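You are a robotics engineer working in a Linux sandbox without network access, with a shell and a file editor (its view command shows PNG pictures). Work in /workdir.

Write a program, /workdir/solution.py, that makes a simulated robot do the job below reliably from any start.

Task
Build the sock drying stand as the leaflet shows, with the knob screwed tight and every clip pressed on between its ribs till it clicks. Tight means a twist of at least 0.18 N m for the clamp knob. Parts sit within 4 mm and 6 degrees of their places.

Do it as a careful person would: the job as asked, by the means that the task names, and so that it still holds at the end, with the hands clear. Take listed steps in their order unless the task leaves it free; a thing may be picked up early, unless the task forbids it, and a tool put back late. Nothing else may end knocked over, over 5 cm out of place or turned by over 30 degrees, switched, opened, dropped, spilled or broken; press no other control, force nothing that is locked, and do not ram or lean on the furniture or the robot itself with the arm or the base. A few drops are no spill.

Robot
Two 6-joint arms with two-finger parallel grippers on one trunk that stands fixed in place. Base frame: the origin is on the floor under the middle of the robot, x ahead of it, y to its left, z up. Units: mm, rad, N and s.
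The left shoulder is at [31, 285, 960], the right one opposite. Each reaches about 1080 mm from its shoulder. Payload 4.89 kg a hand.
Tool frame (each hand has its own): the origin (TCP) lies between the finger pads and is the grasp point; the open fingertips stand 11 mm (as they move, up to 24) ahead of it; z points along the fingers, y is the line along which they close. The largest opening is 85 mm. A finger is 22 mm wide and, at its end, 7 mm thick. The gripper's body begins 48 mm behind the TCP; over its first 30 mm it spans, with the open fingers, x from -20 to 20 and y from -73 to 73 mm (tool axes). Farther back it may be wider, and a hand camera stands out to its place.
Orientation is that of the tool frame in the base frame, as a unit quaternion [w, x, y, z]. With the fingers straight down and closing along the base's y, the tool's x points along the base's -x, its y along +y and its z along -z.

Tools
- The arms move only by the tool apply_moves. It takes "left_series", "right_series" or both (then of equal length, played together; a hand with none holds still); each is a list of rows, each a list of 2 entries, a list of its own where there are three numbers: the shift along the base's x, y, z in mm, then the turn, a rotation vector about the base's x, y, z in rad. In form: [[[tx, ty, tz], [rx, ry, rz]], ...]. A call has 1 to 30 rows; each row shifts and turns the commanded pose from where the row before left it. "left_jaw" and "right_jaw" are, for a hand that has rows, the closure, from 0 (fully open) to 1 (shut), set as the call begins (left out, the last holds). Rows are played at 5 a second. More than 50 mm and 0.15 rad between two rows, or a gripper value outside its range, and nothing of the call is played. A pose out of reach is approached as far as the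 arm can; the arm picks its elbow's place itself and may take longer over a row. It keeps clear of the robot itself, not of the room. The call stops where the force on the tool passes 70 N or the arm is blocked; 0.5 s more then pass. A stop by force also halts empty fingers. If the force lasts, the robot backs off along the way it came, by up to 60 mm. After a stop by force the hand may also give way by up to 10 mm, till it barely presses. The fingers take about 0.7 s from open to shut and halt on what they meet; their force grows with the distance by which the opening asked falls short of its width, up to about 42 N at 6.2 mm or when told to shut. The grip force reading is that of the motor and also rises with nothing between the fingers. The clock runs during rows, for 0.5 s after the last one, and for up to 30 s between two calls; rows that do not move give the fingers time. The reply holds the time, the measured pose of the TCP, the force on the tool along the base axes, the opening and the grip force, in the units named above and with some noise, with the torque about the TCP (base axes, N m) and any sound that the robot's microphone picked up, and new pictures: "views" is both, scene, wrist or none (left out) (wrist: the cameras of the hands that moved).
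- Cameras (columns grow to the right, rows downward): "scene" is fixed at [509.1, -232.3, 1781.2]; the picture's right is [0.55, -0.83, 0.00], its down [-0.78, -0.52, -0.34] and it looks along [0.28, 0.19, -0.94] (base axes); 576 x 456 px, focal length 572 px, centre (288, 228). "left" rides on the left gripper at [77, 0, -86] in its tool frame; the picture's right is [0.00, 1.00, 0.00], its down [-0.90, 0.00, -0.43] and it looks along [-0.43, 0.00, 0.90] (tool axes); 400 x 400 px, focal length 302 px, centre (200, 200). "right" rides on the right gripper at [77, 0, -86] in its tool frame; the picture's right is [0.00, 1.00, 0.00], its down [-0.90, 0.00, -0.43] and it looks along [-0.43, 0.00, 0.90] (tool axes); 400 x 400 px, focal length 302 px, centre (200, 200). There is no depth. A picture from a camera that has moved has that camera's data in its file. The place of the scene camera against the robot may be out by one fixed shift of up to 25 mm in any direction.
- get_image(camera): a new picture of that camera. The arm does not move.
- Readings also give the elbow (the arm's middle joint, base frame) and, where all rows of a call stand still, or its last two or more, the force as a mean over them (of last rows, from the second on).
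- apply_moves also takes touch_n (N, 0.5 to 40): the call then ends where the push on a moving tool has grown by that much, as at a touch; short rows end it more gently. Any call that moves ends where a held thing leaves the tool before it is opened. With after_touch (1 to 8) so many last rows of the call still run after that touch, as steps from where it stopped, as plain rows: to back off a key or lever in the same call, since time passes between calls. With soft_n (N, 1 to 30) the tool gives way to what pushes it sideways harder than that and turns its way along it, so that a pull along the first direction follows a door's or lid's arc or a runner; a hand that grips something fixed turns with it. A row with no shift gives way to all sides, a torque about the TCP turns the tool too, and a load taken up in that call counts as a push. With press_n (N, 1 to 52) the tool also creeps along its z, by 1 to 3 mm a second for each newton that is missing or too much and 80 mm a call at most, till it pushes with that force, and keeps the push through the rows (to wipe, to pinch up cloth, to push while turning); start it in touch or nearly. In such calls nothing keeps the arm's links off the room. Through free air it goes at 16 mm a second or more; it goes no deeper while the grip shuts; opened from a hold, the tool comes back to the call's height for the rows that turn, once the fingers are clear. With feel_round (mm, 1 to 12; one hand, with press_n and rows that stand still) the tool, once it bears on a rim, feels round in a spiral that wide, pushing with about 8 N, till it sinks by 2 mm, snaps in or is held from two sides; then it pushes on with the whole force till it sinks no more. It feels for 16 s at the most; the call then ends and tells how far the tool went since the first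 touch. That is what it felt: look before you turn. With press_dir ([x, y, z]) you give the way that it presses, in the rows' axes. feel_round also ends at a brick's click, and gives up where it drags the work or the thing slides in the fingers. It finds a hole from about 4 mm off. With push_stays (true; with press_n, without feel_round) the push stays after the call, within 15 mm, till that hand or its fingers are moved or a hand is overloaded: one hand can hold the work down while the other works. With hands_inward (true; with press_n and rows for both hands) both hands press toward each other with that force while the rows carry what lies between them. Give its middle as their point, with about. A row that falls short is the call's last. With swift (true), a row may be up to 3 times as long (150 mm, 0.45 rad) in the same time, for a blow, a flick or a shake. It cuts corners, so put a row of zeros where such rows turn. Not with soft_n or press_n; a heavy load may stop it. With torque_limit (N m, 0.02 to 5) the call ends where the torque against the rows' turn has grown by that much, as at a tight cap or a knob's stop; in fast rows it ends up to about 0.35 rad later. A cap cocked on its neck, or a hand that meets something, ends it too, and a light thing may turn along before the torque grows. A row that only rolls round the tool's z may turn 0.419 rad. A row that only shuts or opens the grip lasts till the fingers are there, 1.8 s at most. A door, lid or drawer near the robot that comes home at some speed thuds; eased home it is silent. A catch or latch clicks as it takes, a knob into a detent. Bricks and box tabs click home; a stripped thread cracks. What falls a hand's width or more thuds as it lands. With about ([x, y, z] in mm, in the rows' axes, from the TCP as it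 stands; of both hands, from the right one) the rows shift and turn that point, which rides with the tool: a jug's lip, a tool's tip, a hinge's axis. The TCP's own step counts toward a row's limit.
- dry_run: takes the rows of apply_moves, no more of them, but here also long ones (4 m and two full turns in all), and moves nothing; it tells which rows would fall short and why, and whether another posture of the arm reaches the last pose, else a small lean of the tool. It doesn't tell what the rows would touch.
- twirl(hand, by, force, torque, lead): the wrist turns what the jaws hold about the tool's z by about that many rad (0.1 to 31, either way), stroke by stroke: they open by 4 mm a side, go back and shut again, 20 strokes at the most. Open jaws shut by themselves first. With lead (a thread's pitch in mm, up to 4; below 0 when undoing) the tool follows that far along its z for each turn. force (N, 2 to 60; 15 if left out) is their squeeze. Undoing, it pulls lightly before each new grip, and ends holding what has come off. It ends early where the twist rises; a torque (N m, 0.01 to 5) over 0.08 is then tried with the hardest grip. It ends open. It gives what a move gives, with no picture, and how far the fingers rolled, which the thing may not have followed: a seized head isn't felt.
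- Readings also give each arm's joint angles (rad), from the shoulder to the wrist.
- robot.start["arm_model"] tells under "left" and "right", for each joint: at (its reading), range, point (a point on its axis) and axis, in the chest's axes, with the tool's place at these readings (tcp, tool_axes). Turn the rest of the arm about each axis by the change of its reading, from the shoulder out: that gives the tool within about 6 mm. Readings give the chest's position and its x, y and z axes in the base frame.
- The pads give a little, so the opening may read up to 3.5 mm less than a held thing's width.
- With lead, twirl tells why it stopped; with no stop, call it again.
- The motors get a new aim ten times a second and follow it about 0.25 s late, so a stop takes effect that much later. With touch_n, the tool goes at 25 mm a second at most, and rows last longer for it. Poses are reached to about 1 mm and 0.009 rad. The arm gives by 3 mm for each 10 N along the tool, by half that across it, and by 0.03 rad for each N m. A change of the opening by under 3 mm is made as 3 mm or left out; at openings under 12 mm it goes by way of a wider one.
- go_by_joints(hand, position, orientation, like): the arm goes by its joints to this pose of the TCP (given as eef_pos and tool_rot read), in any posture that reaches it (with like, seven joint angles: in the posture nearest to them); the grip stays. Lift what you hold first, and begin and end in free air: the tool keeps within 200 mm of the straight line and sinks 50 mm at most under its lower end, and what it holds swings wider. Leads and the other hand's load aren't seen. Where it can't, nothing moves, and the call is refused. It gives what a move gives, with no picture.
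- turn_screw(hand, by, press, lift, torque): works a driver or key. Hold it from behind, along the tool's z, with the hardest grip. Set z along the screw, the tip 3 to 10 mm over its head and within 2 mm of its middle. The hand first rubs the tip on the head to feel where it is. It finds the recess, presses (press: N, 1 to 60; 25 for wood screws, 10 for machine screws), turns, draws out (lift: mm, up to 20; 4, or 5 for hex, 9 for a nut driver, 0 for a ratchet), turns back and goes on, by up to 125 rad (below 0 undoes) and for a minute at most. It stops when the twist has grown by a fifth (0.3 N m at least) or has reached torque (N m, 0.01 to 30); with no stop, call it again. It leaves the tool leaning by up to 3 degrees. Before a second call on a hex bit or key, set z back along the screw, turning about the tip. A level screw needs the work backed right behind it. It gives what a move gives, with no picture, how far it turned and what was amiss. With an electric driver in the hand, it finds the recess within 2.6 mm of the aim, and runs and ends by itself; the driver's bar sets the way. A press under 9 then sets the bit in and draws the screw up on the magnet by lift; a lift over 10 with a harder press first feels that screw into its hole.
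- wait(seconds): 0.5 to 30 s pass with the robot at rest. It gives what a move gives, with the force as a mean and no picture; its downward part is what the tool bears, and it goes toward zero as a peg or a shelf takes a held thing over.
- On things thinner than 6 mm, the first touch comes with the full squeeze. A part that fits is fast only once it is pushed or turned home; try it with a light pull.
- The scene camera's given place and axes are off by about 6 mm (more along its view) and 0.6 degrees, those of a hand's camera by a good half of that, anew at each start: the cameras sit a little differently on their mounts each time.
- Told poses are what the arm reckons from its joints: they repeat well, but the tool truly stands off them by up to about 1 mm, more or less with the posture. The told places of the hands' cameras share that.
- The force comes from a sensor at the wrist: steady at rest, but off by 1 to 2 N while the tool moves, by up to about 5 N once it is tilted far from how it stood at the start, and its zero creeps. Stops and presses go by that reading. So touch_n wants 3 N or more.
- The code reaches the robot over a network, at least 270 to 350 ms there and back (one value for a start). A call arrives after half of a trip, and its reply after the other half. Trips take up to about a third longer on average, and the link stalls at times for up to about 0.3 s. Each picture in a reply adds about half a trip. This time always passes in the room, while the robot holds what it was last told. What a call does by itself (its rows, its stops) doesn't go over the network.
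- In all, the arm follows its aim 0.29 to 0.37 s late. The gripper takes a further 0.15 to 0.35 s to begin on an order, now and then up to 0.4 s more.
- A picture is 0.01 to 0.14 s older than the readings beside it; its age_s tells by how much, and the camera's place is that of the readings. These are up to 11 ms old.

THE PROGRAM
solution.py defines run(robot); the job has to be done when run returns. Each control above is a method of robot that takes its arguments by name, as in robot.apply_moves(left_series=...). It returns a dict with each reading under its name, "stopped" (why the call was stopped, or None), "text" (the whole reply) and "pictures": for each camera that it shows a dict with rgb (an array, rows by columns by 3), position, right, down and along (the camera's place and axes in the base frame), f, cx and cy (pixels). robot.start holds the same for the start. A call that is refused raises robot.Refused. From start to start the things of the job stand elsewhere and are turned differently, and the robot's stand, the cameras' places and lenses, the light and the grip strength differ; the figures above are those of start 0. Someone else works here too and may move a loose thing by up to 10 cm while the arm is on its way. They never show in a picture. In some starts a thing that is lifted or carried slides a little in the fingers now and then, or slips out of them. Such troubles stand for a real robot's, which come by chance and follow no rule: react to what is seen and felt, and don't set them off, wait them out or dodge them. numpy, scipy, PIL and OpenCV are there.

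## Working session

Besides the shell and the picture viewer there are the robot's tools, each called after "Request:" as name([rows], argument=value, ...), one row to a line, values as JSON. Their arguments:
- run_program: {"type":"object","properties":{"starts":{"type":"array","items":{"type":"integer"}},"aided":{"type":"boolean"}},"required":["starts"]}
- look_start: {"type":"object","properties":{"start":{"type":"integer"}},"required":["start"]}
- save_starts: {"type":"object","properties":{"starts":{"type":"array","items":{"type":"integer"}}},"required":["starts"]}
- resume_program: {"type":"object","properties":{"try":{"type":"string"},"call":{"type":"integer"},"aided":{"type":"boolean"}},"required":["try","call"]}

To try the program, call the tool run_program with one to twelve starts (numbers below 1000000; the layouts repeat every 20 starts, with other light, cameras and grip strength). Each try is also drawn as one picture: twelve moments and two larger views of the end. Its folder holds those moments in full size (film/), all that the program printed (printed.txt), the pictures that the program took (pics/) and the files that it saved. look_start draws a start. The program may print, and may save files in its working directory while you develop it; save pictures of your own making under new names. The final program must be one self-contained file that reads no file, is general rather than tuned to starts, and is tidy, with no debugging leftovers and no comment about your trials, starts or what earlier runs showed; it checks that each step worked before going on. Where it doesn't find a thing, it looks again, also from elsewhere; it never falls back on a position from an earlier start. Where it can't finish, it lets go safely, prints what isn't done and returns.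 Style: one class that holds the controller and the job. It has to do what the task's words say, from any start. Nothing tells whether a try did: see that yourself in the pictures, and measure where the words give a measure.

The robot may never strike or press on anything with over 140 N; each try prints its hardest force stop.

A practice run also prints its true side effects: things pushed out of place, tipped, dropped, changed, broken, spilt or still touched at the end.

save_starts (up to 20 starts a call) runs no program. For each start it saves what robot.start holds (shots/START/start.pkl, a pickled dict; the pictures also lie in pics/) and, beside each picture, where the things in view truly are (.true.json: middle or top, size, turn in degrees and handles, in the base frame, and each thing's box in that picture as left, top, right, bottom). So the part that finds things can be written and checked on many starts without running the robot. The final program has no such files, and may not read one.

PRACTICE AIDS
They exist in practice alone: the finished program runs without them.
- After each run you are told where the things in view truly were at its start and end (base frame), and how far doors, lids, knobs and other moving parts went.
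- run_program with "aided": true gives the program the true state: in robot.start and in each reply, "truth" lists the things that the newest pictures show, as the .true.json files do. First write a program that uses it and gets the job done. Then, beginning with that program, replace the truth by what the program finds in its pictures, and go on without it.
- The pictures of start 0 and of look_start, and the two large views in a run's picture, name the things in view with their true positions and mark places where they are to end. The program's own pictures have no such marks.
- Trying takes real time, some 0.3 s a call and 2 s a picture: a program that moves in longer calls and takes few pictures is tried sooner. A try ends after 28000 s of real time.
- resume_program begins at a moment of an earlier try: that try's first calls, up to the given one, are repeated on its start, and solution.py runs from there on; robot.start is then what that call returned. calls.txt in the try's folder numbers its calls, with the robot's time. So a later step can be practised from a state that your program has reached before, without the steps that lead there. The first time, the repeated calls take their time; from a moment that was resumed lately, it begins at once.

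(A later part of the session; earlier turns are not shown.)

```bash
cd /workdir && cat src/d_job.py | sed -n 1,480p
```

```text
# ---------------------------------------------------------------------------- the job

FINGERS_DOWN = tool_axes(-Z, Y)
CAMERA = (77, 0, -86)      # where a hand's camera rides, in tool axes
MOST_STEPS, MOST_SETBACKS = 120, 30
TIGHT = 0.25               # the twist (N m) that the knob is given, with a margin over the 0.18 asked for
STIFFNESS = 1.7            # the push (N) for each mm that the hand is held back from its aim
SWING = 2.8                # how far the wrist rolls to either side in a stroke
NUDGES = [pose(8 * way) for way in drum(1, (0,), 6)]
TURNS = [pose(rotation=angle * Z) for angle in (-0.2, 0.2, -0.4, 0.4, -0.6, 0.6, -0.8)]
SLIDES = [pose((x, 0, z)) for x, z in ((0, 6), (5, 4), (-5, 4), (7, 0), (-7, 0))]
SWINGS = [pose((0, 0, z), angle * Y) for z, angle in ((0, 0.2), (0, -0.2), (14, 0), (0, 0.4), (0, -0.4))]


def by_cost(options):
    return sorted(options, key=lambda option: option[0])


def matches(result):
    return result.weakest > 0.3 and result.share + result.weakest > 0.9


def between_pads(arm):
    return arm.tool @ pose((fingertip(arm.opening) - 8) * Z)


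def station(arm, kind, at, grasp, things):
    """The poses in free air from which the open hand (back) and the laden one (above) reach a part's place."""
    tool = at @ grasp.pose
    back = way_out(arm, tool, -tool[:3, 2], 48, things + [make_thing(kind, at)], grasp.width + SLACK)
    for direction in () if back is None else (Z, -tool[:3, 2]):
        above = way_out(arm, tool, direction, 24, things, grasp.width, (kind, inverse(grasp.pose)))
        if above is not None:
            return Record(back=back, above=above)
    return None


def seat_station(arm, kind, at, grasp, things):
    """The same for a seat, which the part enters straight from above."""
    tool, where = at @ grasp.pose, SEATS[kind]
    over = shifted(tool, where.rise * Z)
    above = shifted(over, -where.aside * unit(tool[:3, 0] * (1, 1, 0)))
    joints = solve(arm, straight(tool, over, 15) + [above], SPARE)
    if np.isnan(joints).any() or clearance(body(arm, joints, grasp.width), things, arm.neighbour).min() < 1:
        return None
    back = way_out(arm, tool, -tool[:3, 2], 48, things + [make_thing(kind, at)], grasp.width + SLACK)
    return None if back is None else Record(back=back, above=above)


class StandBuilder:
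    """The controller and the job.  A step that fails raises RuntimeError, and the next one starts afresh."""

    def __init__(self, robot):
        self.robot = robot
        self.arms = [make_arm(robot.start, hand) for hand in HANDS]
        self.things, self.lost = [], []
        self.in_vain, self.shunned = [], []    # poses of hands and parts, and places, that have come to nothing
        self.area = self.site = self.foot = self.busy = None
        self.squared = self.tight = self.inspected = False
        self.setbacks, self.screwed = 0, 0.0
        self.random = np.random.default_rng(0)
        for arm in self.arms:    # each arm works with the other one parked
            arm.parked = pose((520, -450 * arm.mirror[1], 1050), FINGERS_DOWN)
            self.other(arm).neighbour = body(arm, solve(arm, arm.parked), 85)[0]
        self.read(robot.start)

    # ------------------------------------------------------------------------ what is known

    def read(self, reply):
        self.reply = reply
        for arm in self.arms:
            w, *xyz = reply[f"{arm.name}_tool_rot"]
            arm.tool = pose(reply[f"{arm.name}_eef_pos"], Rotation.from_quat([*xyz, w]).as_matrix())
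            arm.joints = np.delete(reply[f"{arm.name}_joint angles"], 2)
            arm.opening = reply[f"{arm.name}_opening"]
            if arm.part:
                arm.part.pose = arm.tool @ inverse(arm.grasp.pose)

    def other(self, arm):
        return without(self.arms, arm)[0]

    def spheres(self, arm):
        return body(arm, arm.joints, arm.opening)[0]

    def of_kind(self, *kinds):
        return [thing for thing in self.things if thing.kind in kinds]

    def loose(self, *kinds):
        return [thing for thing in self.of_kind(*kinds or SEATS) if not thing.base]

    def built(self, *kinds):
        return [thing for kind in kinds for thing in self.of_kind(kind) if thing.base]

    def borne_by(self, base):
        """A part with all that it bears."""
        return [base] + [part for thing in self.things if thing.base is base for part in self.borne_by(thing)]

    def displace(self, base, motion):
        for thing in self.borne_by(base):
            thing.pose = motion @ thing.pose

    def lose(self, *things):
        self.things = without(self.things, *things)
        self.lost = without(self.lost, *things) + list(things)

    def doubt(self, point, radius):
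        self.lose(*[part for part in self.loose() if distance_to(part, [point])[0] < radius])

    def whim(self):
        """A random cost that grows with the setbacks, so that what has failed is tried another way."""
        return self.random.random() * min(self.setbacks, 4) * 0.5

    # ------------------------------------------------------------------------ moving

    def move(self, arm, tools=(), opening=None, still=1, look=False, **options):
        """Takes a hand through poses, one a row.  Gives its camera's view at the end, if asked to look."""
        tools = [arm.tool, *tools]
        tools = tools[1:] + tools[-1:] * still
        if opening is not None:
            options[f"{arm.name}_jaw"] = float(np.clip(1 - opening / 85, 0, 1))
        while tools:
            batch, tools = tools[:MOST_ROWS], tools[MOST_ROWS:]
            options[f"{arm.name}_series"] = [[(end - start)[:3, 3].tolist(), turn_between(start, end).round(6).tolist()]
                                             for start, end in zip([arm.tool, *batch], batch)]
            self.read(self.robot.apply_moves(views="wrist" if look and not tools else "none", **options))
            if arm.part and arm.part.kind in CLIPS:
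                arm.part.clicked |= any(sound in self.reply["text"] for sound in ("snap", "click"))
            if arm.part and (arm.opening < arm.grasp.width - 5 or "left the tool" in (self.reply["stopped"] or "")):
                part, arm.part = arm.part, None
                self.lose(part)
                raise RuntimeError(f"the {part.kind} slipped out of the hand")
            if self.reply["stopped"]:
                if not options.keys() & {"touch_n", "torque_limit", "press_n"}:
                    raise RuntimeError(self.reply["stopped"])
                break
        return make_view(self.reply["pictures"][arm.name], arm.tool, arm.opening, arm.mount) if look else None

    def feel_along(self, arm, *tools, step=5.0):
        """Goes slowly by straight ways till a touch.  Gives how far short of the last pose it stopped."""
        way = [at for start, end in zip([arm.tool, *tools], tools) for at in straight(start, end, step)]
        self.move(arm, way, touch_n=4.5)
        return norm((arm.tool - tools[-1])[:3, 3])

    def travel(self, arm, tool, opening=None, lead=None, look=True):
        """Goes through free air to a pose, first straight to lead if that is given."""
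        start, end = arm.joints if lead is None else solve(arm, lead), solve(arm, tool)
        load = arm.part and (arm.part.kind, inverse(arm.grasp.pose))
        find_way = functools.partial(
            route, arm, start, end, without(self.things, arm.part), self.spheres(self.other(arm)),
            arm.opening if opening is None else (arm.opening, opening), load, load and self.area[0][0])
        way = not np.isnan([start, end]).any() and (find_way(FREE) or not load and find_way(FREE / 3))
        if not way:
            raise RuntimeError("there is no free way for the hand")
        view = self.move(arm, ([] if lead is None else straight(arm.tool, lead, 25)) + way, opening, 2 * look, look)
        if look and rows_needed([arm.tool, tool])[0] > 0.3:
            raise RuntimeError("the hand fell short")
        return view

    def back_off(self, arm, upward=False):
        """Takes a hand into free air: by choice up if it holds a part, else back along its fingers."""
        load = arm.part and (arm.part.kind, inverse(arm.grasp.pose))
        things, other = without(self.things, arm.part), self.spheres(self.other(arm))
        here = body(arm, arm.joints, arm.opening if load else ANY_OPENING, load)
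        if clearance(here, things, other, CRUISE)[0] < FREE / 2:
            ways = (Z, -arm.tool[:3, 2])[::1 if load or upward else -1]
            ends = [way_out(arm, arm.tool, way, 24, things, arm.opening, load, other, 0) for way in ways]
            self.feel_along(arm, next((end for end in ends if end is not None), shifted(arm.tool, 60 * ways[0])))

    def park(self, arm):
        if norm((arm.tool - arm.parked)[:3, 3]) > 30:
            self.travel(arm, arm.parked, look=False)

    def use(self, arm):
        self.park(self.other(arm))
        self.busy = arm

    # ------------------------------------------------------------------------ looking

    def survey(self):
        """Looks over the table with both hands, finds where their cameras truly sit, and finds the things."""
        views = []
        for arm, stops in zip(self.arms, ((120, 320, 520), (-70, -260, -450))):
            own = [self.travel(arm, pose((768, y, 1076), turn(0.11 * Y) @ FINGERS_DOWN), 85) for y in stops]
            errors = [error for error, share in map(mount_error, own) if share > 0.6]
            arm.mount = np.median(errors, 0) if errors else arm.mount
            for view in own:
                view.eye += view.gripper.pose[:3, :3] @ arm.mount
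            views += own
        self.things = list(filter(None, [find_leaflet(views)]))
        for kind, count in COUNTS.items():
            found = find(views, kind, self.things, count)
            self.things += found
            if kind != "batten":
                self.lost += [make_thing(kind, pose((850, 0, TABLE))) for _ in range(count - len(found))]
        corners = np.vstack([placed(thing.pose, thing.shape.corners) for thing in self.of_kind(*COUNTS)] + [[800, 0, 0]])
        self.area = corners[:, :2].min(0), corners[:, :2].max(0)
        self.things.append(make_thing("wall", pose((max(self.area[1][1], 520) + 290) * Y)))    # it may stand that near
        self.foot = next(thing for thing in self.things + self.lost if thing.kind == "foot")
        self.lose(self.foot)    # its socket's heading shows only from nearer by

    def look_at(self, point, distance, arms=None, drawback=lambda eye: 0):
        """A view of a point by whichever open hand gets to point at it most easily."""
        options = []
        for arm, tilt, swing, further in itertools.product(
                arms or self.arms, (0, 0.3, 0.6, 0.9), (0, 0.35, -0.35), (0, 80, 160)):
            outward = unit((point - arm.base) * (1, 1, 0))
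            lean = turn(tilt * np.cross(outward, Z) + swing * outward)
            place = point + (distance + further) * lean[:, 2]
            tools = [pose(place, lean @ turn(k * QUARTER / 2 * Z) @ FINGERS_DOWN) for k in range(8)]
            for tool, joints in zip(tools, solve(arm, tools, SPARE)):
                if not np.isnan(joints[0]):
                    cost = (3 * (tilt + abs(swing)) + further / 40 + (arm is not self.busy) + apart(point, arm.base) / 300
                            + np.abs(joints - arm.joints).max() / 2 + drawback(placed(tool, CAMERA)) + 2 * self.whim())
                    options.append((cost, arm, tool, joints))
        for _, arm, tool, joints in by_cost(options):
            if clearance(body(arm, joints, ANY_OPENING), self.things, arm.neighbour, CRUISE)[0] > FREE:
                self.use(arm)
                return self.travel(arm, tool, 85)
        return None

    def second_look(self, first, part):
        """The pose of a part after a look from another side: from one alone, its ways of resting look alike."""
        point, lengthwise = middle_of(part), part.pose[:3, part.shape.half.argmax()]

        def sameness(eye):
            return 12 * ramp(norm(np.cross(unit(eye - point) - unit(first.eye - point), lengthwise)), 0.6, 0.1)

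        view = self.look_at(point, 150, drawback=sameness)
        found = find([view, first], part.kind, self.things, 1, point, self.in_vain) if view else []
        return next((other.pose for other in found if apart(middle_of(other), point) < 60), part.pose)

    def search(self):
        """Finds a lost thing: where it was last, and then over the whole table."""
        wanted = min(self.lost, key=lambda thing: list(COUNTS).index(thing.kind))
        if wanted.kind in SEATS and self.found_seated(wanted):
            return
        last, distance = middle_of(wanted), 130 if wanted.kind == "foot" else 210
        sweep = [np.array([x, y, TABLE]) for x in (700, 950) for y in range(-500, 700, 220)]
        stops = [(np.append(last[:2], TABLE + 12), distance)]
        stops += [(point, 280) for point in sorted(sweep, key=lambda point: apart(point, last))]
        closer_looks = 4
        while stops:
            point, far = stops.pop(0)
            view = self.look_at(point, far)
            if not view:
                continue
            for batten in self.of_kind("batten"):    # it may have been nudged
                if fit(view, [batten], [view.gripper], SEEN_BEFORE).count > 100:
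                    self.refit(view, batten, ON_TABLE, starts=NUDGES)
            self.lose(*[part for part in self.loose() if self.shows_gone(view, part)])
            for thing in sorted(self.lost, key=lambda thing: thing is not wanted):
                for found in find([view], thing.kind, self.things, 1, point, self.in_vain):
                    if apart(middle_of(found), point) < 80 and (far == distance or thing.kind != "foot"):
                        self.restore(thing, found.pose if thing is self.foot else self.second_look(view, found))
                    elif thing is wanted and closer_looks:
                        closer_looks -= 1
                        stops.insert(0, (middle_of(found), distance))
            if len(without(self.lost, wanted)) == len(self.lost):
                return
        self.setbacks += MOST_SETBACKS // 3
        raise RuntimeError(f"the {wanted.kind} is nowhere to be seen")

    def found_seated(self, part):
        """Whether a part that was lost close to a free seat turns out to sit in it."""
        seats = [(norm((option.pose - part.pose)[:3, 3]), option) for option in self.free_seats(part.kind)
                 if option.base.base or option.base is self.foot]
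        for way, option in by_cost(seats)[:1]:
            view = way < 70 and self.look_at(placed(option.pose, part.shape.middle), 170)
            if view and self.see_stand(view):
                seated = make_thing(part.kind, option.base.pose @ option.place)
                if matches(result := self.fit_seated(view, seated)) and result.count > 40:
                    fast = part.clicked or part.kind not in CLIPS    # a clip without a click only rests there
                    self.restore(part, seated.pose if fast else result.motion @ seated.pose)
                    part.base = option.base if fast else None
                    return True
        return False

    def restore(self, thing, at):
        if thing is self.foot:    # it looks alike in four turns, and what it bears goes with it
            at = at @ pose(rotation=round((heading_of(thing.pose) - heading_of(at)) / QUARTER) * QUARTER * Z)
            self.squared = False
        self.displace(thing, at @ inverse(thing.pose))
        self.lost = without(self.lost, thing)
        self.things.append(thing)

    def refit(self, view, thing, spread, frame=None, starts=(), hiding=()):
        """Fits a thing, with all that it bears, to a view, and moves it there if it matches."""
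        group = self.borne_by(thing)
        result = best_fit(view, group, [view.gripper, *hiding, *without(self.things, *group)], spread, frame, starts)
        if matches(result):
            self.displace(thing, result.motion)
        return result

    def see_lying(self, view, part, spread=ON_TABLE):
        """Makes sure that a part lies where it is thought to, and learns just where."""
        if not matches(self.refit(view, part, spread, starts=NUDGES)):
            self.in_vain.append(part.pose)
            self.lose(part)
            raise RuntimeError(f"the {part.kind} is not where it was")

    def shows_gone(self, view, thing):
        """Whether a view shows that a thing is not where it is thought to be."""
        result = fit(view, [thing], [view.gripper, *without(self.things, thing)], SEEN_BEFORE)
        return result.count > 40 and result.share < 0.3

    def see_socket(self, arm):
        """Learns where the foot's socket is for this hand; the held pole will hide it."""
        socket = placed(self.foot.pose, 44 * Z)
        view = self.look_at(socket, 70, [arm])
        if view:
            self.see_lying(view, self.foot, SQUARED)
        if apart(socket, self.foot.pose[:3, 3]) > 7:
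            self.squared = False
            raise RuntimeError("the foot has moved")

    def see_held(self, view, arm, suspect=False):
        """Learns how a part sits between the fingers.  Unless that is suspected, a slide has to show clearly."""
        part, pads = arm.part, between_pads(arm)
        others = [view.gripper, *without(self.things, part)]
        result = fit(view, [part], others, AS_GRASPED, pads)
        for spread, starts in ((SLID, SLIDES), (SWUNG, SWINGS)):
            if suspect or spread is SLID or not matches(result):
                rival = best_fit(view, [part], others, spread, pads, starts)
                if rival.share > max(result.share + (0.02 if suspect else 0.1), 0.75 * (spread is SWUNG)):
                    result = rival
        if matches(result):
            part.pose = result.motion @ part.pose
            arm.grasp.pose = inverse(part.pose) @ arm.tool

    def see_stand(self, view):
        """Learns how the stand's parts lean and turn in their play.  Tells whether it is there at all."""
        built = self.built(*PLAY)
        if not built:
            return not self.shows_gone(view, self.foot)
        shares = []
        for part in built:
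            height, play = PLAY[part.kind]
            if self.tight and part.kind != "pole":
                play = (*play[:3], 1e-3, 1e-3, play[5])
            elif len(built) == 1:    # a bare pole hardly shows its heading
                play = (*play[:5], 0.008)
            shares.append(self.refit(view, part, play, part.pose @ pose(height * Z)).share)
        return max(shares) > 0.5 or matches(self.refit(view, self.foot, ON_TABLE, self.foot.pose, NUDGES + TURNS))

    def fit_seated(self, view, part):
        spread = (1, 1, 1, 0.01, 0.02, 0.4 if part.kind == "knob" else 0.02)
        return fit(view, [part], [view.gripper, *without(self.things, part)], spread, part.pose)

    def shows_seated(self, view, part):
        """Whether a view shows a part in its seat, or at least nothing else where it would show."""
        result = self.fit_seated(view, part)
        return result.share > 0.38 or result.count < 20

    # ------------------------------------------------------------------------ planning

    def picks(self, part, at, arms=None):
        """The (cost, arm, grasp, joints) of a part's grasps that are in reach."""
        support = support_under(placed(at, part.shape.middle), without(self.things, part))
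        options = [grasp for grasp in grasps(part.kind, at, TABLE + (SUPPORTS[support.kind] if support else 0))
                   if part is self.foot or repeats(at @ grasp.pose, self.in_vain) < 2]
        return [(grasp.cost + 0.7 * (arm is not self.busy) + 0.15 * np.abs(joints - arm.joints).max()
                 + 4 * ramp(joints[2], 0.45, 0.1) + 3 * repeats(at @ grasp.pose, self.in_vain) + self.whim(),
                 arm, grasp, joints)
                for arm in arms or self.arms if options
                for grasp, joints in zip(options, solve(arm, [at @ grasp.pose for grasp in options], STRETCHED))
                if not np.isnan(joints[0])]

    def free_seats(self, kind):
        """The seats that a kind has yet to fill; those that balance the stand cost less."""
        centre = self.foot.pose[:3, 3]
        taken = [part.pose[:3, 3] for part in self.built(kind)]
        seats = [Record(base=base, place=place, pose=seat_pose(kind, base, place))
                 for base in self.of_kind(SEATS[kind].base) for place in SEATS[kind].poses]
        for option in seats:
            offset = option.pose[:3, 3] - centre
            option.cost = apart(offset, sum(centre - point for point in taken)) / max(apart(offset, 0), 20)
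        return [option for option in seats if all(apart(option.pose[:3, 3], point) > 12 for point in taken)]

    def seatings(self, seats, arm, grasp, start):
        """The (cost, seat) of those seats that a grasp brings into reach."""
        tools = np.array([option.pose @ grasp.pose for option in seats])
        return [(option.cost + 2 * (1 + tool[2, 2]) + 0.3 * np.abs(joints - start).max() + self.whim(), option)
                for option, tool, joints in zip(seats, tools, solve(arm, tools, SPARE)) if not np.isnan(joints[0])]

    def plan_direct(self, part, at):
        """One grasp that takes a part from a pose into a seat."""
        seats, things, blocked = self.free_seats(part.kind), without(self.things, part), []
        options = [(cost + more, arm, grasp, option) for cost, arm, grasp, joints in self.picks(part, at) if grasp.final
                   for more, option in self.seatings(seats, arm, grasp, joints)]
        for cost, arm, grasp, option in by_cost(options):
            if (arm.name, id(grasp)) in blocked:
                continue
            if not station(arm, part.kind, at, grasp, things):
                blocked.append((arm.name, id(grasp)))
            elif seat_station(arm, part.kind, option.pose, grasp, things):
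                return Record(cost=cost, part=part, arm=arm, grasp=grasp, meeting=None, seat=option)
        return None

    def plan_handover(self, part, at):
        """A grasp, and a place in the air where the other hand takes the part over to seat it."""
        kind, seats, things = part.kind, self.free_seats(part.kind), without(self.things, part)
        places = box((740, 810), range(-300, 301, 100), (870, 960, 1070))
        costs = (places[:, 2] - 870) / 150 + apart(places, at[:3, 3]) / 400 + ramp(apart(places, self.site[:3, 3]), 200, 100)
        takes = [(grasp.cost, taker, grasp, option) for taker in self.arms for grasp in grasps(kind, np.eye(4), -np.inf)
                 if grasp.final for option in itertools.islice(
                     (option for _, option in by_cost(self.seatings(seats, taker, grasp, taker.joints))
                      if seat_station(taker, kind, option.pose, grasp, things)), 1)]
        pairs = [(cost + more, giver, grasp, taker, take, option) for cost, giver, grasp, _ in self.picks(part, at)
                 for more, taker, take, option in takes if taker is not giver]
        for cost, giver, grasp, taker, take, option in by_cost(pairs):
            meetings = self.meetings(kind, giver, grasp, taker, take, places, costs, things)
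            if hands_fit(grasp, take) and station(giver, kind, at, grasp, things):
                for meeting in meetings:
                    return Record(cost=cost, part=part, arm=giver, grasp=grasp, meeting=meeting, take=take, seat=option)
        return None

    @staticmethod
    def meetings(kind, giver, grasp, taker, take, places, costs, things):
        """Free poses of a part at which the two hands hold it from above, each from its own side."""
        first, second = grasp.pose[:3, 2], take.pose[:3, 2]
        upright = tool_axes(-Z, giver.mirror[1] * Y) @ tool_axes(unit(first + second), unit(first - second)).T
        headings = (0, 0.35, -0.35, 0.7, -0.7)
        poses = np.array([pose(place - rotation @ SHAPES[kind].middle, rotation) for heading in headings
                          for rotation in [turn(heading * Z) @ upright] for place in places])
        giving, taking = solve(giver, poses @ grasp.pose, 2 * SPARE), solve(taker, poses @ take.pose, 2 * SPARE)
        costs = np.add.outer(np.abs(headings), costs).ravel() + 0 * (giving + taking)[:, 0]
        for k in np.argsort(costs)[:min(60, np.isfinite(costs).sum())]:
            held = things + [make_thing(kind, poses[k])]
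            givers, takers = body(giver, giving[k], grasp.width), body(taker, taking[k], take.width)
            if clearance(np.hstack([givers, takers]), things, None, CRUISE)[0] > 2 * FREE and all(
                    way_out(arm, tool, -tool[:3, 2], 48, held, width + SLACK, None, other[0]) is not None
                    for arm, tool, width, other in ((giver, poses[k] @ grasp.pose, grasp.width, takers),
                                                    (taker, poses[k] @ take.pose, take.width, givers))):
                yield poses[k]

    def awkwardness(self, points):
        """What it costs to have a part at these points: far off, near the table's front, or near the stand."""
        reach = np.min([apart(points, arm.base) for arm in self.arms], 0)
        return (5 * ramp(reach, 760, 1060) + 2 * ramp(points[..., 0] - self.area[0][0], 140, 40)
                + 12 * ramp(apart(points, self.site[:3, 3]), 250, 50))

    def free_spots(self, part):
        """The (cost, point) of roomy places among the parts, near this one and in easy reach."""
        low, high = self.area
        points = box(np.arange(low[0] + 40, high[0] - 40, 15), np.arange(low[1] + 30, high[1] - 30, 15), (TABLE + 8,))
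        room = np.min([distance_to(thing, points) for thing in without(self.things, part)] + [self.off_track(points)]
                      + [apart(points, point) - 30 for point in self.shunned], 0)
        costs = 3 * ramp(room, part.shape.radius + 50, 20) + self.awkwardness(points) + apart(points, middle_of(part)) / 400
        costs[room < 25] = np.inf
        spots = []
        while len(spots) < 24 and costs.min() < np.inf:
            spots.append((costs.min() + self.whim(), points[costs.argmin()] * (1, 1, 0)))
            costs[apart(points, spots[-1][1]) < 40] = np.inf
        return spots

    def plan_set_down(self, part, picks, suits=None):
        """One of these grasps, and a place on the table for the part that suits what is to follow."""
        kind, things = part.kind, without(self.things, part)
        future = things + finished_stand(self.site)
        targets = [(cost + 3 * rank, shifted(pose(rotation=k * 30 * DEGREE * Z) @ way.poses[0], point))
                   for cost, point in self.free_spots(part) for rank, way in SET_DOWN[kind] for k in range(12)]
        poses = np.array([at for _, at in targets]).reshape(-1, 4, 4)
        options = []
        for cost, arm, grasp, start in picks:
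            tools = poses @ grasp.pose
            costs = ([more for more, _ in targets] + 3 * (1 + tools[:, 2, 2])
                     + 0.3 * np.abs(solve(arm, tools, SPARE) - start).max(1))
            usable = np.nonzero(np.isfinite(costs) & (tools[:, 2, 2] < -0.45))[0]
            if len(usable) and (arm.part or station(arm, kind, part.pose, grasp, things)):
                options += [(cost + costs[k], arm, grasp, k) for k in usable]
        refused = set()
        for cost, arm, grasp, k in by_cost(options)[:1500]:
            at = poses[k]
            corners = placed(at, part.shape.corners)[:, :2]
            if k in refused or (corners < self.area[0]).any() or (corners > self.area[1]).any():
                continue
            points = placed(at, part_points(kind))
            if min([distance_to(thing, points).min() for thing in things] + [self.off_track(points).min()]) < 10:
```

```bash
cd /workdir && cat src/d_job.py | sed -n 481,951p
```

```text
                refused.add(k)
            elif station(arm, kind, at, grasp, future):
                if not suits or suits(part, at):
                    return Record(cost=cost, part=part, arm=arm, grasp=grasp, meeting=None, seat=None, spot=at)
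                refused.add(k)
        return None

    def plan_rake(self, part, suits=None):
        """A way to draw a part that no grasp gets at to where one may, or to a place that is sure to suit."""
        things, middle = without(self.things, part), middle_of(part)
        options = [(hook.cost + apart(middle, arm.base) / 50 + 3 * self.awkwardness(middle + length * hook.pull)
                    - length / 50 + self.whim(), arm, hook, length)
                   for arm in self.arms for hook in hooks(part, arm.base) if hook.whole or not suits
                   for length in (45, 75, 110)]
        for cost, arm, hook, length in by_cost(options):
            tool, shifts = part.pose @ hook.pose, np.linspace(0, length * hook.pull, 8)
            joints, points = solve(arm, [shifted(tool, shift) for shift in shifts], STRETCHED), hook.points + shifts[:, None]
            if np.isnan(joints).any() or repeats(tool, self.in_vain) or points[-1, :, 0].min() < self.area[0][0]:
                continue
            gaps = np.min([distance_to(thing, points.reshape(-1, 3)) for thing in things], 0).reshape(8, -1).min(1)
            if gaps.min() > min(gaps[0], 0) - 1 and clearance(body(arm, joints, 0), things).min() > 2:
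                back = way_out(arm, tool, -tool[:3, 2], 48, self.things, 0)
                if back is not None and (not suits or suits(part, shifted(part.pose, 0.85 * shifts[-1]))):
                    return Record(cost=cost, part=part, arm=arm, hook=hook, back=back, shift=shifts[-1])
        return None

    def plan(self, kind):
        """The next move towards seating a part of this kind, by the simplest means that there is."""
        def one_step_left(part, at):
            return self.plan_direct(part, at) or (kind == "arm" and self.plan_handover(part, at))

        def within_grasp(part, at):
            return any(station(arm, kind, at, grasp, without(self.things, part))
                       for _, arm, grasp, _ in by_cost(self.picks(part, at)))

        parts = self.loose(kind)
        neighbours = [thing for thing in without(self.loose(), *parts)
                      if any(distance_to(thing, [middle_of(part)])[0] < 110 for part in parts)]
        means = ((parts, lambda part: self.plan_direct(part, part.pose)),
                 (parts * (kind == "arm"), lambda part: self.plan_handover(part, part.pose)),
                 (parts, lambda part: self.plan_set_down(part, self.picks(part, part.pose), one_step_left)),
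                 (parts * (kind != "arm"), lambda part: self.plan_handover(part, part.pose)),
                 (parts, lambda part: self.plan_set_down(part, self.picks(part, part.pose))),
                 (parts, lambda part: self.plan_rake(part, within_grasp)),
                 ([part for part in parts if not self.picks(part, part.pose)], self.plan_rake),
                 (neighbours, lambda part: self.plan_set_down(part, self.picks(part, part.pose))),
                 (parts, self.plan_rake))
        for candidates, planner in means:
            plans = list(filter(None, map(planner, candidates)))
            if plans:
                return min(plans, key=lambda plan: plan.cost)
        self.lose(*parts)
        raise RuntimeError(f"no hand can get at the {kind}")

    def off_track(self, points, site=None):
        """How far points lie from the track along which the foot has yet to slide."""
        start, end = self.foot.pose[:3, 3], (self.site if site is None else site)[:3, 3]
        return np.min([apart(points, point) for point in np.linspace(start, end, 12)], 0) - 85

    def choose_site(self):
        """Picks a place for the stand that both hands reach all round, with the fewest parts to clear away."""
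        foot = self.foot.pose
        outlines = [(thing.kind in SEATS, placed(thing.pose, part_points(thing.kind)))
                    for thing in without(self.things, self.foot)]
        options = []
        for point in box(np.arange(0, 101, 15) + max(self.area[0][0] + 75, 715), np.arange(-90, 61, 15), (TABLE,)):
            cost = max(apart(point, arm.base) - 810 + 30 * arm.mirror[1] for arm in self.arms) / 20
            for movable, points in outlines:
                track = self.off_track(points, pose(point)).min()
                cost += (max(track < 12, ramp(apart(points.mean(0), point), 210, 130)) if movable else 20 * (track < 15))
            options.append((cost, point))
        _, point = by_cost(options)[0]
        turned = (SITE_HEADING - heading_of(foot) + QUARTER / 2) % QUARTER - QUARTER / 2
        self.site = pose(point, (heading_of(foot) + turned) * Z)

    def out_of_the_way(self, part, at):
        """Whether a part in this pose is off the foot's track, and can be taken from beside the stand."""
        if self.off_track(placed(at, part_points(part.kind))).min() < 10:
            return False
        fixed = finished_stand(self.site) + self.of_kind("leaflet", "batten", "wall")
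        return (part.kind in ("pole", "hub") or apart(placed(at, part.shape.middle), self.site[:3, 3]) > 260
                or any(station(arm, part.kind, at, grasp, fixed)
                       for _, arm, grasp, _ in by_cost(self.picks(part, at)) if grasp.final or grasp.cost < 1.3))

    # ------------------------------------------------------------------------ handling

    def reach_in(self, arm, part, tool):
        """Lines the hand up behind a pose at a part and feels its way there.  Gives where it began."""
        behind = shifted(tool, -tool[:3, 2] * norm((tool - arm.tool)[:3, 3]))
        if np.isnan(solve(arm, [behind, tool])).any():
            raise RuntimeError(f"the {part.kind} lies out of reach")
        self.feel_along(arm, behind, tool)
        return behind

    def take(self, arm, part, grasp):
        """From a pose behind it, closes the fingers on a part."""
        tool = part.pose @ grasp.pose
        behind = self.reach_in(arm, part, tool)
        if norm((arm.tool - tool)[:3, 3]) < 3:
            self.move(arm, opening=0)
            least, most = dict(foot=(-3.5, 7), arm=(-1.3, 1.3)).get(part.kind, (-3.5, 2.5))
            if least < arm.opening - grasp.width < most:
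                offset = (inverse(tool) @ arm.tool)[:3, 3] * (1, 0, 1)
                arm.part, arm.grasp = part, Record(pose=grasp.pose @ pose(offset), width=grasp.width)
                part.clicked = False
                return
            self.in_vain.append(part.pose)
            self.move(arm, opening=grasp.width + SLACK)
        self.in_vain.append(tool)
        self.move(arm, straight(arm.tool, behind, 25))
        if not self.other(arm).part:
            self.doubt(tool[:3, 3], 45)
            self.lose(part)
        raise RuntimeError(f"the fingers did not get the {part.kind}")

    def release(self, arm):
        """Lets go and draws back along the fingers.  Gives the view from there."""
        opening, arm.part = arm.grasp.width + SLACK, None
        direction = -arm.tool[:3, 2]
        back = way_out(arm, arm.tool, direction, 48, self.things, opening, None, self.spheres(self.other(arm)), 0)
        way = straight(arm.tool, shifted(arm.tool, 60 * direction) if back is None else back, 20)
        self.move(arm, opening=opening)
        return self.move(arm, way, still=2, look=True)

    def carry_out(self, plan):
        """Picks a part up, hands it over if need be, and seats it or sets it down."""
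        arm, part = plan.arm, plan.part
        if part.kind == "pole" and plan.seat:
            self.see_socket(arm if plan.meeting is None else self.other(arm))
        stops = station(arm, part.kind, part.pose, plan.grasp, without(self.things, part))
        if not stops:
            raise RuntimeError(f"the way to the {part.kind} is barred")
        self.use(arm)
        before = part.pose
        self.see_lying(self.travel(arm, stops.back, plan.grasp.width + SLACK), part)
        if rows_needed([before, part.pose])[0] > 0.2:
            stops = station(arm, part.kind, part.pose, plan.grasp, without(self.things, part))
            if not stops:
                return
        self.take(arm, part, plan.grasp)
        lead = stops.above
        if plan.meeting is not None:
            arm, lead = self.hand_over(arm, plan, lead), None
        if plan.seat:
            self.seat_part(arm, plan.seat, lead)
        else:
            self.set_down(arm, plan.spot, lead)

    def rake(self, plan):
        arm, part = plan.arm, plan.part
        self.use(arm)
        self.see_lying(self.travel(arm, plan.back, 0), part)
        tool = part.pose @ plan.hook.pose
        self.reach_in(arm, part, tool)
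        self.feel_along(arm, shifted(arm.tool, plan.shift))
        self.in_vain.append(tool)    # unless the part has gone along, and so needs another hook anyway
        self.displace(part, pose((arm.tool - tool)[:3, 3] * (0.7, 0.7, 0)))
        self.lose(part)
        self.back_off(arm, upward=True)

    def hand_over(self, giver, plan, lead):
        """Passes a part to the other hand, and gives that hand."""
        part, taker = giver.part, self.other(giver)
        self.see_held(self.travel(giver, plan.meeting @ giver.grasp.pose, lead=lead), giver)
        tool, opening = part.pose @ plan.take.pose, plan.take.width + SLACK
        back = way_out(taker, tool, -tool[:3, 2], 48, self.things, opening, None, self.spheres(giver), 0)
        if back is None:
            raise RuntimeError("the hands cannot meet")
        view = self.travel(taker, back, opening)
        if giver.opening < giver.grasp.width - 5:
            giver.part = None
            self.lose(part)
            raise RuntimeError(f"the {part.kind} slipped out of the hand")
        hiding = [Record(shape=gripper_shape(round(giver.opening)), pose=giver.tool)]
        if not matches(self.refit(view, part, OFFERED, part.pose, hiding=hiding)):
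            self.refit(view, part, SWUNG, between_pads(giver), SLIDES + SWINGS, hiding)
        giver.grasp.pose = inverse(part.pose) @ giver.tool
        self.take(taker, part, plan.take)
        self.release(giver)
        self.use(taker)
        return taker

    def set_down(self, arm, at, lead=None):
        part = arm.part
        stops = station(arm, part.kind, at, arm.grasp, without(self.things, part))
        rise = (stops.above - at @ arm.grasp.pose)[:3, 3] if stops else 70 * Z
        self.see_held(self.travel(arm, shifted(at @ arm.grasp.pose, rise), lead=lead), arm)
        tool = at @ arm.grasp.pose
        if self.feel_along(arm, shifted(tool, rise), shifted(tool, -3 * Z)) > 12 and len(self.shunned) < 8:
            self.shunned.append(at[:3, 3])
            self.move(arm, straight(arm.tool, shifted(tool, rise), 25))
            self.lose(*[thing for thing in without(self.loose(), part) if distance_to(thing, [at[:3, 3]])[0] < 80])
            raise RuntimeError(f"something lies where the {part.kind} was to go")
        view = self.release(arm)
        part.pose = at
        self.see_lying(view, part)

    def seat_part(self, arm, option, lead):
        """Puts the held part into its seat, lets go, and looks whether it sits there."""
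        part, where = arm.part, SEATS[arm.part.kind]
        for again in (False, True):
            at = seat_pose(part.kind, option.base, option.place)
            stops = seat_station(arm, part.kind, at, arm.grasp, without(self.things, part))
            if not stops:
                raise RuntimeError(f"the {part.kind} sits askew in the hand")
            view = self.travel(arm, stops.above, lead=lead)
            self.see_held(view, arm, again)
            if not self.see_stand(view):
                self.lose(self.foot)
                raise RuntimeError("the stand is not where it was")
            tool, lead = seat_pose(part.kind, option.base, option.place) @ arm.grasp.pose, None
            if rows_needed([at @ arm.grasp.pose, tool])[0] > 0.8:    # the stand has shifted
                continue
            if self.push_home(arm, tool) and (part.kind not in CLIPS or self.click_on(arm, option.base)):
                break
            self.ease_off(arm)
            lead = shifted(arm.tool, ((tool - arm.tool)[2, 3] + where.entry + 14) * Z)
            if self.feel_along(arm, lead) > 14 + where.rim * (part.kind in CLIPS):
                break    # a light pull does not lift it, so it may be home after all
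        else:
            self.squared = False
            raise RuntimeError(f"the {part.kind} does not go into its seat")
        view = self.release(arm)
        part.pose, part.base = option.base.pose @ option.place, option.base
        self.see_stand(view)
        if not (part.clicked or self.shows_seated(view, part)):
            part.base = None
            self.lose(part)
            raise RuntimeError(f"the {part.kind} did not stay in its seat")

    def push_home(self, arm, tool):
        """Lowers the held part into its seat.  Tells whether it went all the way.

        Each time that it meets the rim instead, it is tried where the seat then most likely is.
        """
        kind, where, start = arm.part.kind, SEATS[arm.part.kind], (tool @ inverse(arm.grasp.pose))[:3, 3]
        offsets, odds = search_odds(tool, (0.1, 2) if kind in CLIPS else (1.7, 1.1))
        allowed, rim, spot = 3.5 if kind == "knob" else 7, where.rim, tool
        self.move(arm, straight(arm.tool, shifted(tool, (where.entry + 6) * Z), 15), still=2)
        self.feel_along(arm, shifted(tool, (rim + 2) * Z), step=4)
        rows = []
        for _ in range(int(14 / where.window ** 2) + 2):
            height = (arm.tool - tool)[2, 3]
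            if rows or height > rim + 4:
                window = where.window if height < where.rim + 10 else 2.5
                odds *= 1 - 0.8 * np.exp(-(apart(offsets, arm.part.pose[:3, 3] - start) / window) ** 2)
                spot = shifted(tool, offsets.reshape(-1, 3)[cv2.GaussianBlur(odds, (0, 0), 2.8 * window).argmax()])
                rim = max(rim, height) if height < where.rim + 10 else rim
                height = max(rim, height) + 4
                rows = [shifted(arm.tool, (height - (arm.tool - tool)[2, 3]) * Z), shifted(spot, height * Z)]
            rows += [shifted(spot, z * Z) for z in (*np.arange(height, height - 8, -1.5), *np.arange(height - 9, -7, -3))]
            self.move(arm, rows, touch_n=4.5)
            if (arm.tool - tool)[2, 3] < rim - 4:
                if (arm.tool - tool)[2, 3] > allowed + rim - where.rim and kind not in CLIPS:
                    self.press(arm, 12)
                    self.move(arm)
                return (arm.tool - tool)[2, 3] < allowed + rim - where.rim or kind in CLIPS
        return False

    def press(self, arm, force):
        if not arm.part.clicked:
            self.move(arm, still=5, press_n=force, press_dir=[0, 0, -1])

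    def ease_off(self, arm, lift=0.0):
        """Takes the push off the held part, and lifts it by so much."""
        push = max(self.reply[f"{arm.name}_contact_force"][2], 0)
        self.move(arm, [shifted(arm.tool, (push / STIFFNESS + lift) * Z)])

    def click_on(self, arm, base):
        """Presses the held clip on.  Without a click it may stand on a rib, so it is tried beside that place."""
        clip, origin, outward = arm.part, arm.tool[:3, 3], base.pose[:3, 0]
        self.press(arm, 20)
        for force, nudge in zip((20, 20, *[32] * 6), (2.2, -2.2, 0, 4.4, 2.2, -2.2, -4.4, 6.6)):
            if not clip.clicked:
                self.ease_off(arm, 3)
            if not clip.clicked:
                self.move(arm, [shifted(arm.tool, (origin + nudge * outward - arm.tool[:3, 3]) * (1, 1, 0))])
                self.press(arm, force)
        return clip.clicked

    def slide_foot(self):
        """Draws the foot by its socket to the stand's site, and works it square between the fingers."""
        foot = self.foot
        things = without(self.things, foot)
        for _, arm, grasp, _ in by_cost(self.picks(foot, foot.pose)):
            start, end = foot.pose @ grasp.pose, self.site @ grasp.pose
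            joints, opening = solve(arm, straight(start, end, 20), SPARE), grasp.width + SLACK
            back = way_out(arm, start, -start[:3, 2], 72, self.things, opening)
            if back is not None and np.isfinite(joints).all() and clearance(body(arm, joints, opening), things).min() > 5:
                break
        else:
            raise RuntimeError("no hand can slide the foot")
        self.use(arm)
        self.see_lying(self.travel(arm, back, opening), foot)
        self.take(arm, foot, grasp)
        end = self.site @ arm.grasp.pose
        self.move(arm, straight(arm.tool, end, 14))
        for _ in range(3):
            self.move(arm, [end @ pose(y * Y) for y in (5, 10, 10, 3, -3, -10, -10, -5, 0)], still=2)
            if arm.opening < grasp.width + 0.4:
                break
        self.squared = arm.opening < grasp.width + 0.9 or self.setbacks > 3
        view = self.release(arm)
        foot.pose = pose(foot.pose[:3, 3] * (1, 1, 0) + TABLE * Z, heading_of(foot.pose) * Z)
        if not self.squared:
            raise RuntimeError("the foot sits askew in the hand")
        self.see_lying(view, foot, SQUARED)

    def tighten(self):
        """Screws the knob down stroke by stroke, till it resists with the twist that is wanted."""
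        knob = self.of_kind("knob")[0]
        arm = min(self.arms, key=lambda arm: apart(arm.base, knob.pose[:3, 3]) - 30 * (arm is self.busy))
        grasp = next(grasp for grasp in grasps("knob", np.eye(4), -np.inf) if grasp.final)
        tools = [pose(knob.pose[:3, 3] + 4.5 * Z, k * QUARTER * Z) @ grasp.pose for k in range(4)]
        tool, joints = min(zip(tools, solve(arm, tools)), key=lambda pair: np.nan_to_num(abs(pair[1][5]), nan=9))
        tool, opening = tool @ pose(rotation=(-SWING - arm.mirror[1] * joints[5]) * Z), grasp.width + SLACK
        self.use(arm)
        self.travel(arm, shifted(tool, 45 * Z), opening, look=False)
        if self.feel_along(arm, tool) > 3:
            raise RuntimeError("the fingers do not get round the knob")
        for _ in range(10):
            idle = self.reply[f"{arm.name}_wrist_torque"][2]
            self.move(arm, opening=0)
            if abs(arm.opening - grasp.width) > 6:
                break
            sink = -Z * min(PITCH * SWING / np.pi, (inverse(knob.base.pose) @ knob.pose)[2, 3] - 216)
            tool, knob.pose = shifted(tool, sink), shifted(knob.pose, sink)
            self.tight = self.stroke(arm, tool, idle)
            if self.tight:
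                break
            self.move(arm, opening=opening)
            self.roll(arm, tool, -2 * SWING, ROW_ROLL)
        arm.grasp = grasp
        view = self.release(arm)
        if not self.tight:
            raise RuntimeError("the knob does not get tight")
        self.square_up(knob)
        self.see_stand(view)

    def roll(self, arm, tool, by, step, **options):
        """Rolls the wrist, at most to the end of a stroke that began at tool.  Gives how far it went."""
        start = arm.mirror[1] * arm.joints[5]
        end = np.clip(start + by, -SWING, SWING)
        angles = np.linspace(start, end, int(abs(end - start) / step + 0.999) + 1) + SWING
        self.move(arm, [tool @ pose(rotation=angle * Z) for angle in angles], **options)
        return arm.mirror[1] * arm.joints[5] - start

    def stroke(self, arm, tool, idle):
        """Turns the gripped knob by one stroke, in small steps near the thread's end or after a stop.

        Tells whether it then holds the twist, with the hand at rest.
        """
        twist, small_steps = 0.0, 0
        for _ in range(45):
            if arm.mirror[1] * arm.joints[5] > SWING - 0.1:
                break
            free_run, before = 2 * np.pi * THREAD / PITCH - 1.5 - self.screwed, twist
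            gently = small_steps > 0 or twist > 0.1 or free_run < 0.3
            if gently:
                self.screwed += self.roll(arm, tool, 0.13 if twist > 0.05 else 0.26, 0.13, still=2)
            else:
                self.screwed += self.roll(arm, tool, free_run, ROW_ROLL, torque_limit=TIGHT)
            twist = self.reply[f"{arm.name}_wrist_torque"][2] - idle
            if gently and self.screwed > 25 and (twist > TIGHT or 0.21 < twist < before + 0.02):
                return True
            small_steps = 2 if self.reply["stopped"] else small_steps - 1
        return False

    def square_up(self, knob):
        """The tight knob has pressed the hub and the arms level."""
        for part in self.built(*PLAY):
            height = PLAY[part.kind][0]
            level = pose(placed(part.pose, height * Z) - height * Z, heading_of(part.pose) * Z)
            self.displace(part, level @ inverse(part.pose))
        knob.pose = knob.base.pose @ pose(216 * Z)

    def inspect(self):
        """Looks the finished stand over from above; a clip that is gone has to be found again."""
        view = self.look_at(middle_of(self.of_kind("hub")[0]), 250)
        if view and self.see_stand(view):
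            for clip in self.of_kind(*CLIPS):
                if not self.shows_seated(view, clip):
                    clip.base = None
                    self.lose(clip)
        self.inspected = not self.lost

    # ------------------------------------------------------------------------ the course of the job

    def step(self):
        """Does the next thing that is due.  Tells whether there was any."""
        holder = next((arm for arm in self.arms if arm.part), None)
        due = [kind for kind in SEATS if self.loose(kind)]
        if self.area is None:
            self.survey()
        elif holder:
            self.put_away(holder)
        elif self.lost:
            self.search()
        elif self.site is None:
            self.choose_site()
        elif "pole" in due and self.clear_site():
            pass
        elif not self.tight and set(due) <= set(CLIPS):
            self.tighten()
        elif due:
            plan = self.plan(due[0])
            (self.rake if hasattr(plan, "hook") else self.carry_out)(plan)
        elif not self.inspected:
            self.inspect()
        else:
            return False
        return True

    def clear_site(self):
        """Moves one part out of the way, or else the foot to its site.  Tells whether there was need."""
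        parts = [part for part in self.loose() if not self.out_of_the_way(part, part.pose)]
        plans = [self.plan_set_down(part, self.picks(part, part.pose), self.out_of_the_way) for part in parts]
        if any(plans):
            self.carry_out(min(filter(None, plans), key=lambda plan: plan.cost))
            return True
        if not self.squared or apart(self.foot.pose[:3, 3], self.site[:3, 3]) > 10:
            self.slide_foot()
            return True
        return False

    def put_away(self, arm):
        """Frees a hand of the part that a setback has left in it."""
        plan = arm.part is not self.foot and self.plan_set_down(arm.part, [(0, arm, arm.grasp, arm.joints)])
        if plan:
            self.use(arm)
            self.set_down(arm, plan.spot)
            self.lose(plan.part)    # it may have been mistaken, so it is looked at afresh
        else:
            self.let_go(arm)

    def let_go(self, arm):
        """Lowers a held part till something bears it, and opens the hand."""
        part = arm.part
        self.feel_along(arm, shifted(arm.tool, (TABLE - 3 - placed(part.pose, part.shape.corners)[:, 2].min()) * Z))
        self.release(arm)
        self.lose(part)

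    def attempt(self, action, *arguments):
        """Gives an action's result, or counts a setback and gives True."""
        try:
            return action(*arguments)
        except Exception as trouble:
            print(f"Setback: {trouble}.")
            self.setbacks += 1
            return True

    def build(self):
        for _ in range(MOST_STEPS):
            setbacks = self.setbacks
            if not self.attempt(self.step) or self.setbacks >= MOST_SETBACKS:
                break
            for arm in self.arms * (self.setbacks > setbacks):
                self.attempt(self.back_off, arm)
        for arm in self.arms:
            if arm.part:
                self.attempt(self.let_go, arm)
            self.attempt(self.back_off, arm)
            self.attempt(self.park, arm)
        undone = [f"{missing} x {kind}" for kind in SEATS
                  if (missing := COUNTS[kind] - len(self.built(kind)))]
        undone += ["the knob is not tight"] * (not self.tight)
        print("Not done: " + ", ".join(undone) + "." if undone else "The stand is built.")


def run(robot):
    StandBuilder(robot).build()
```

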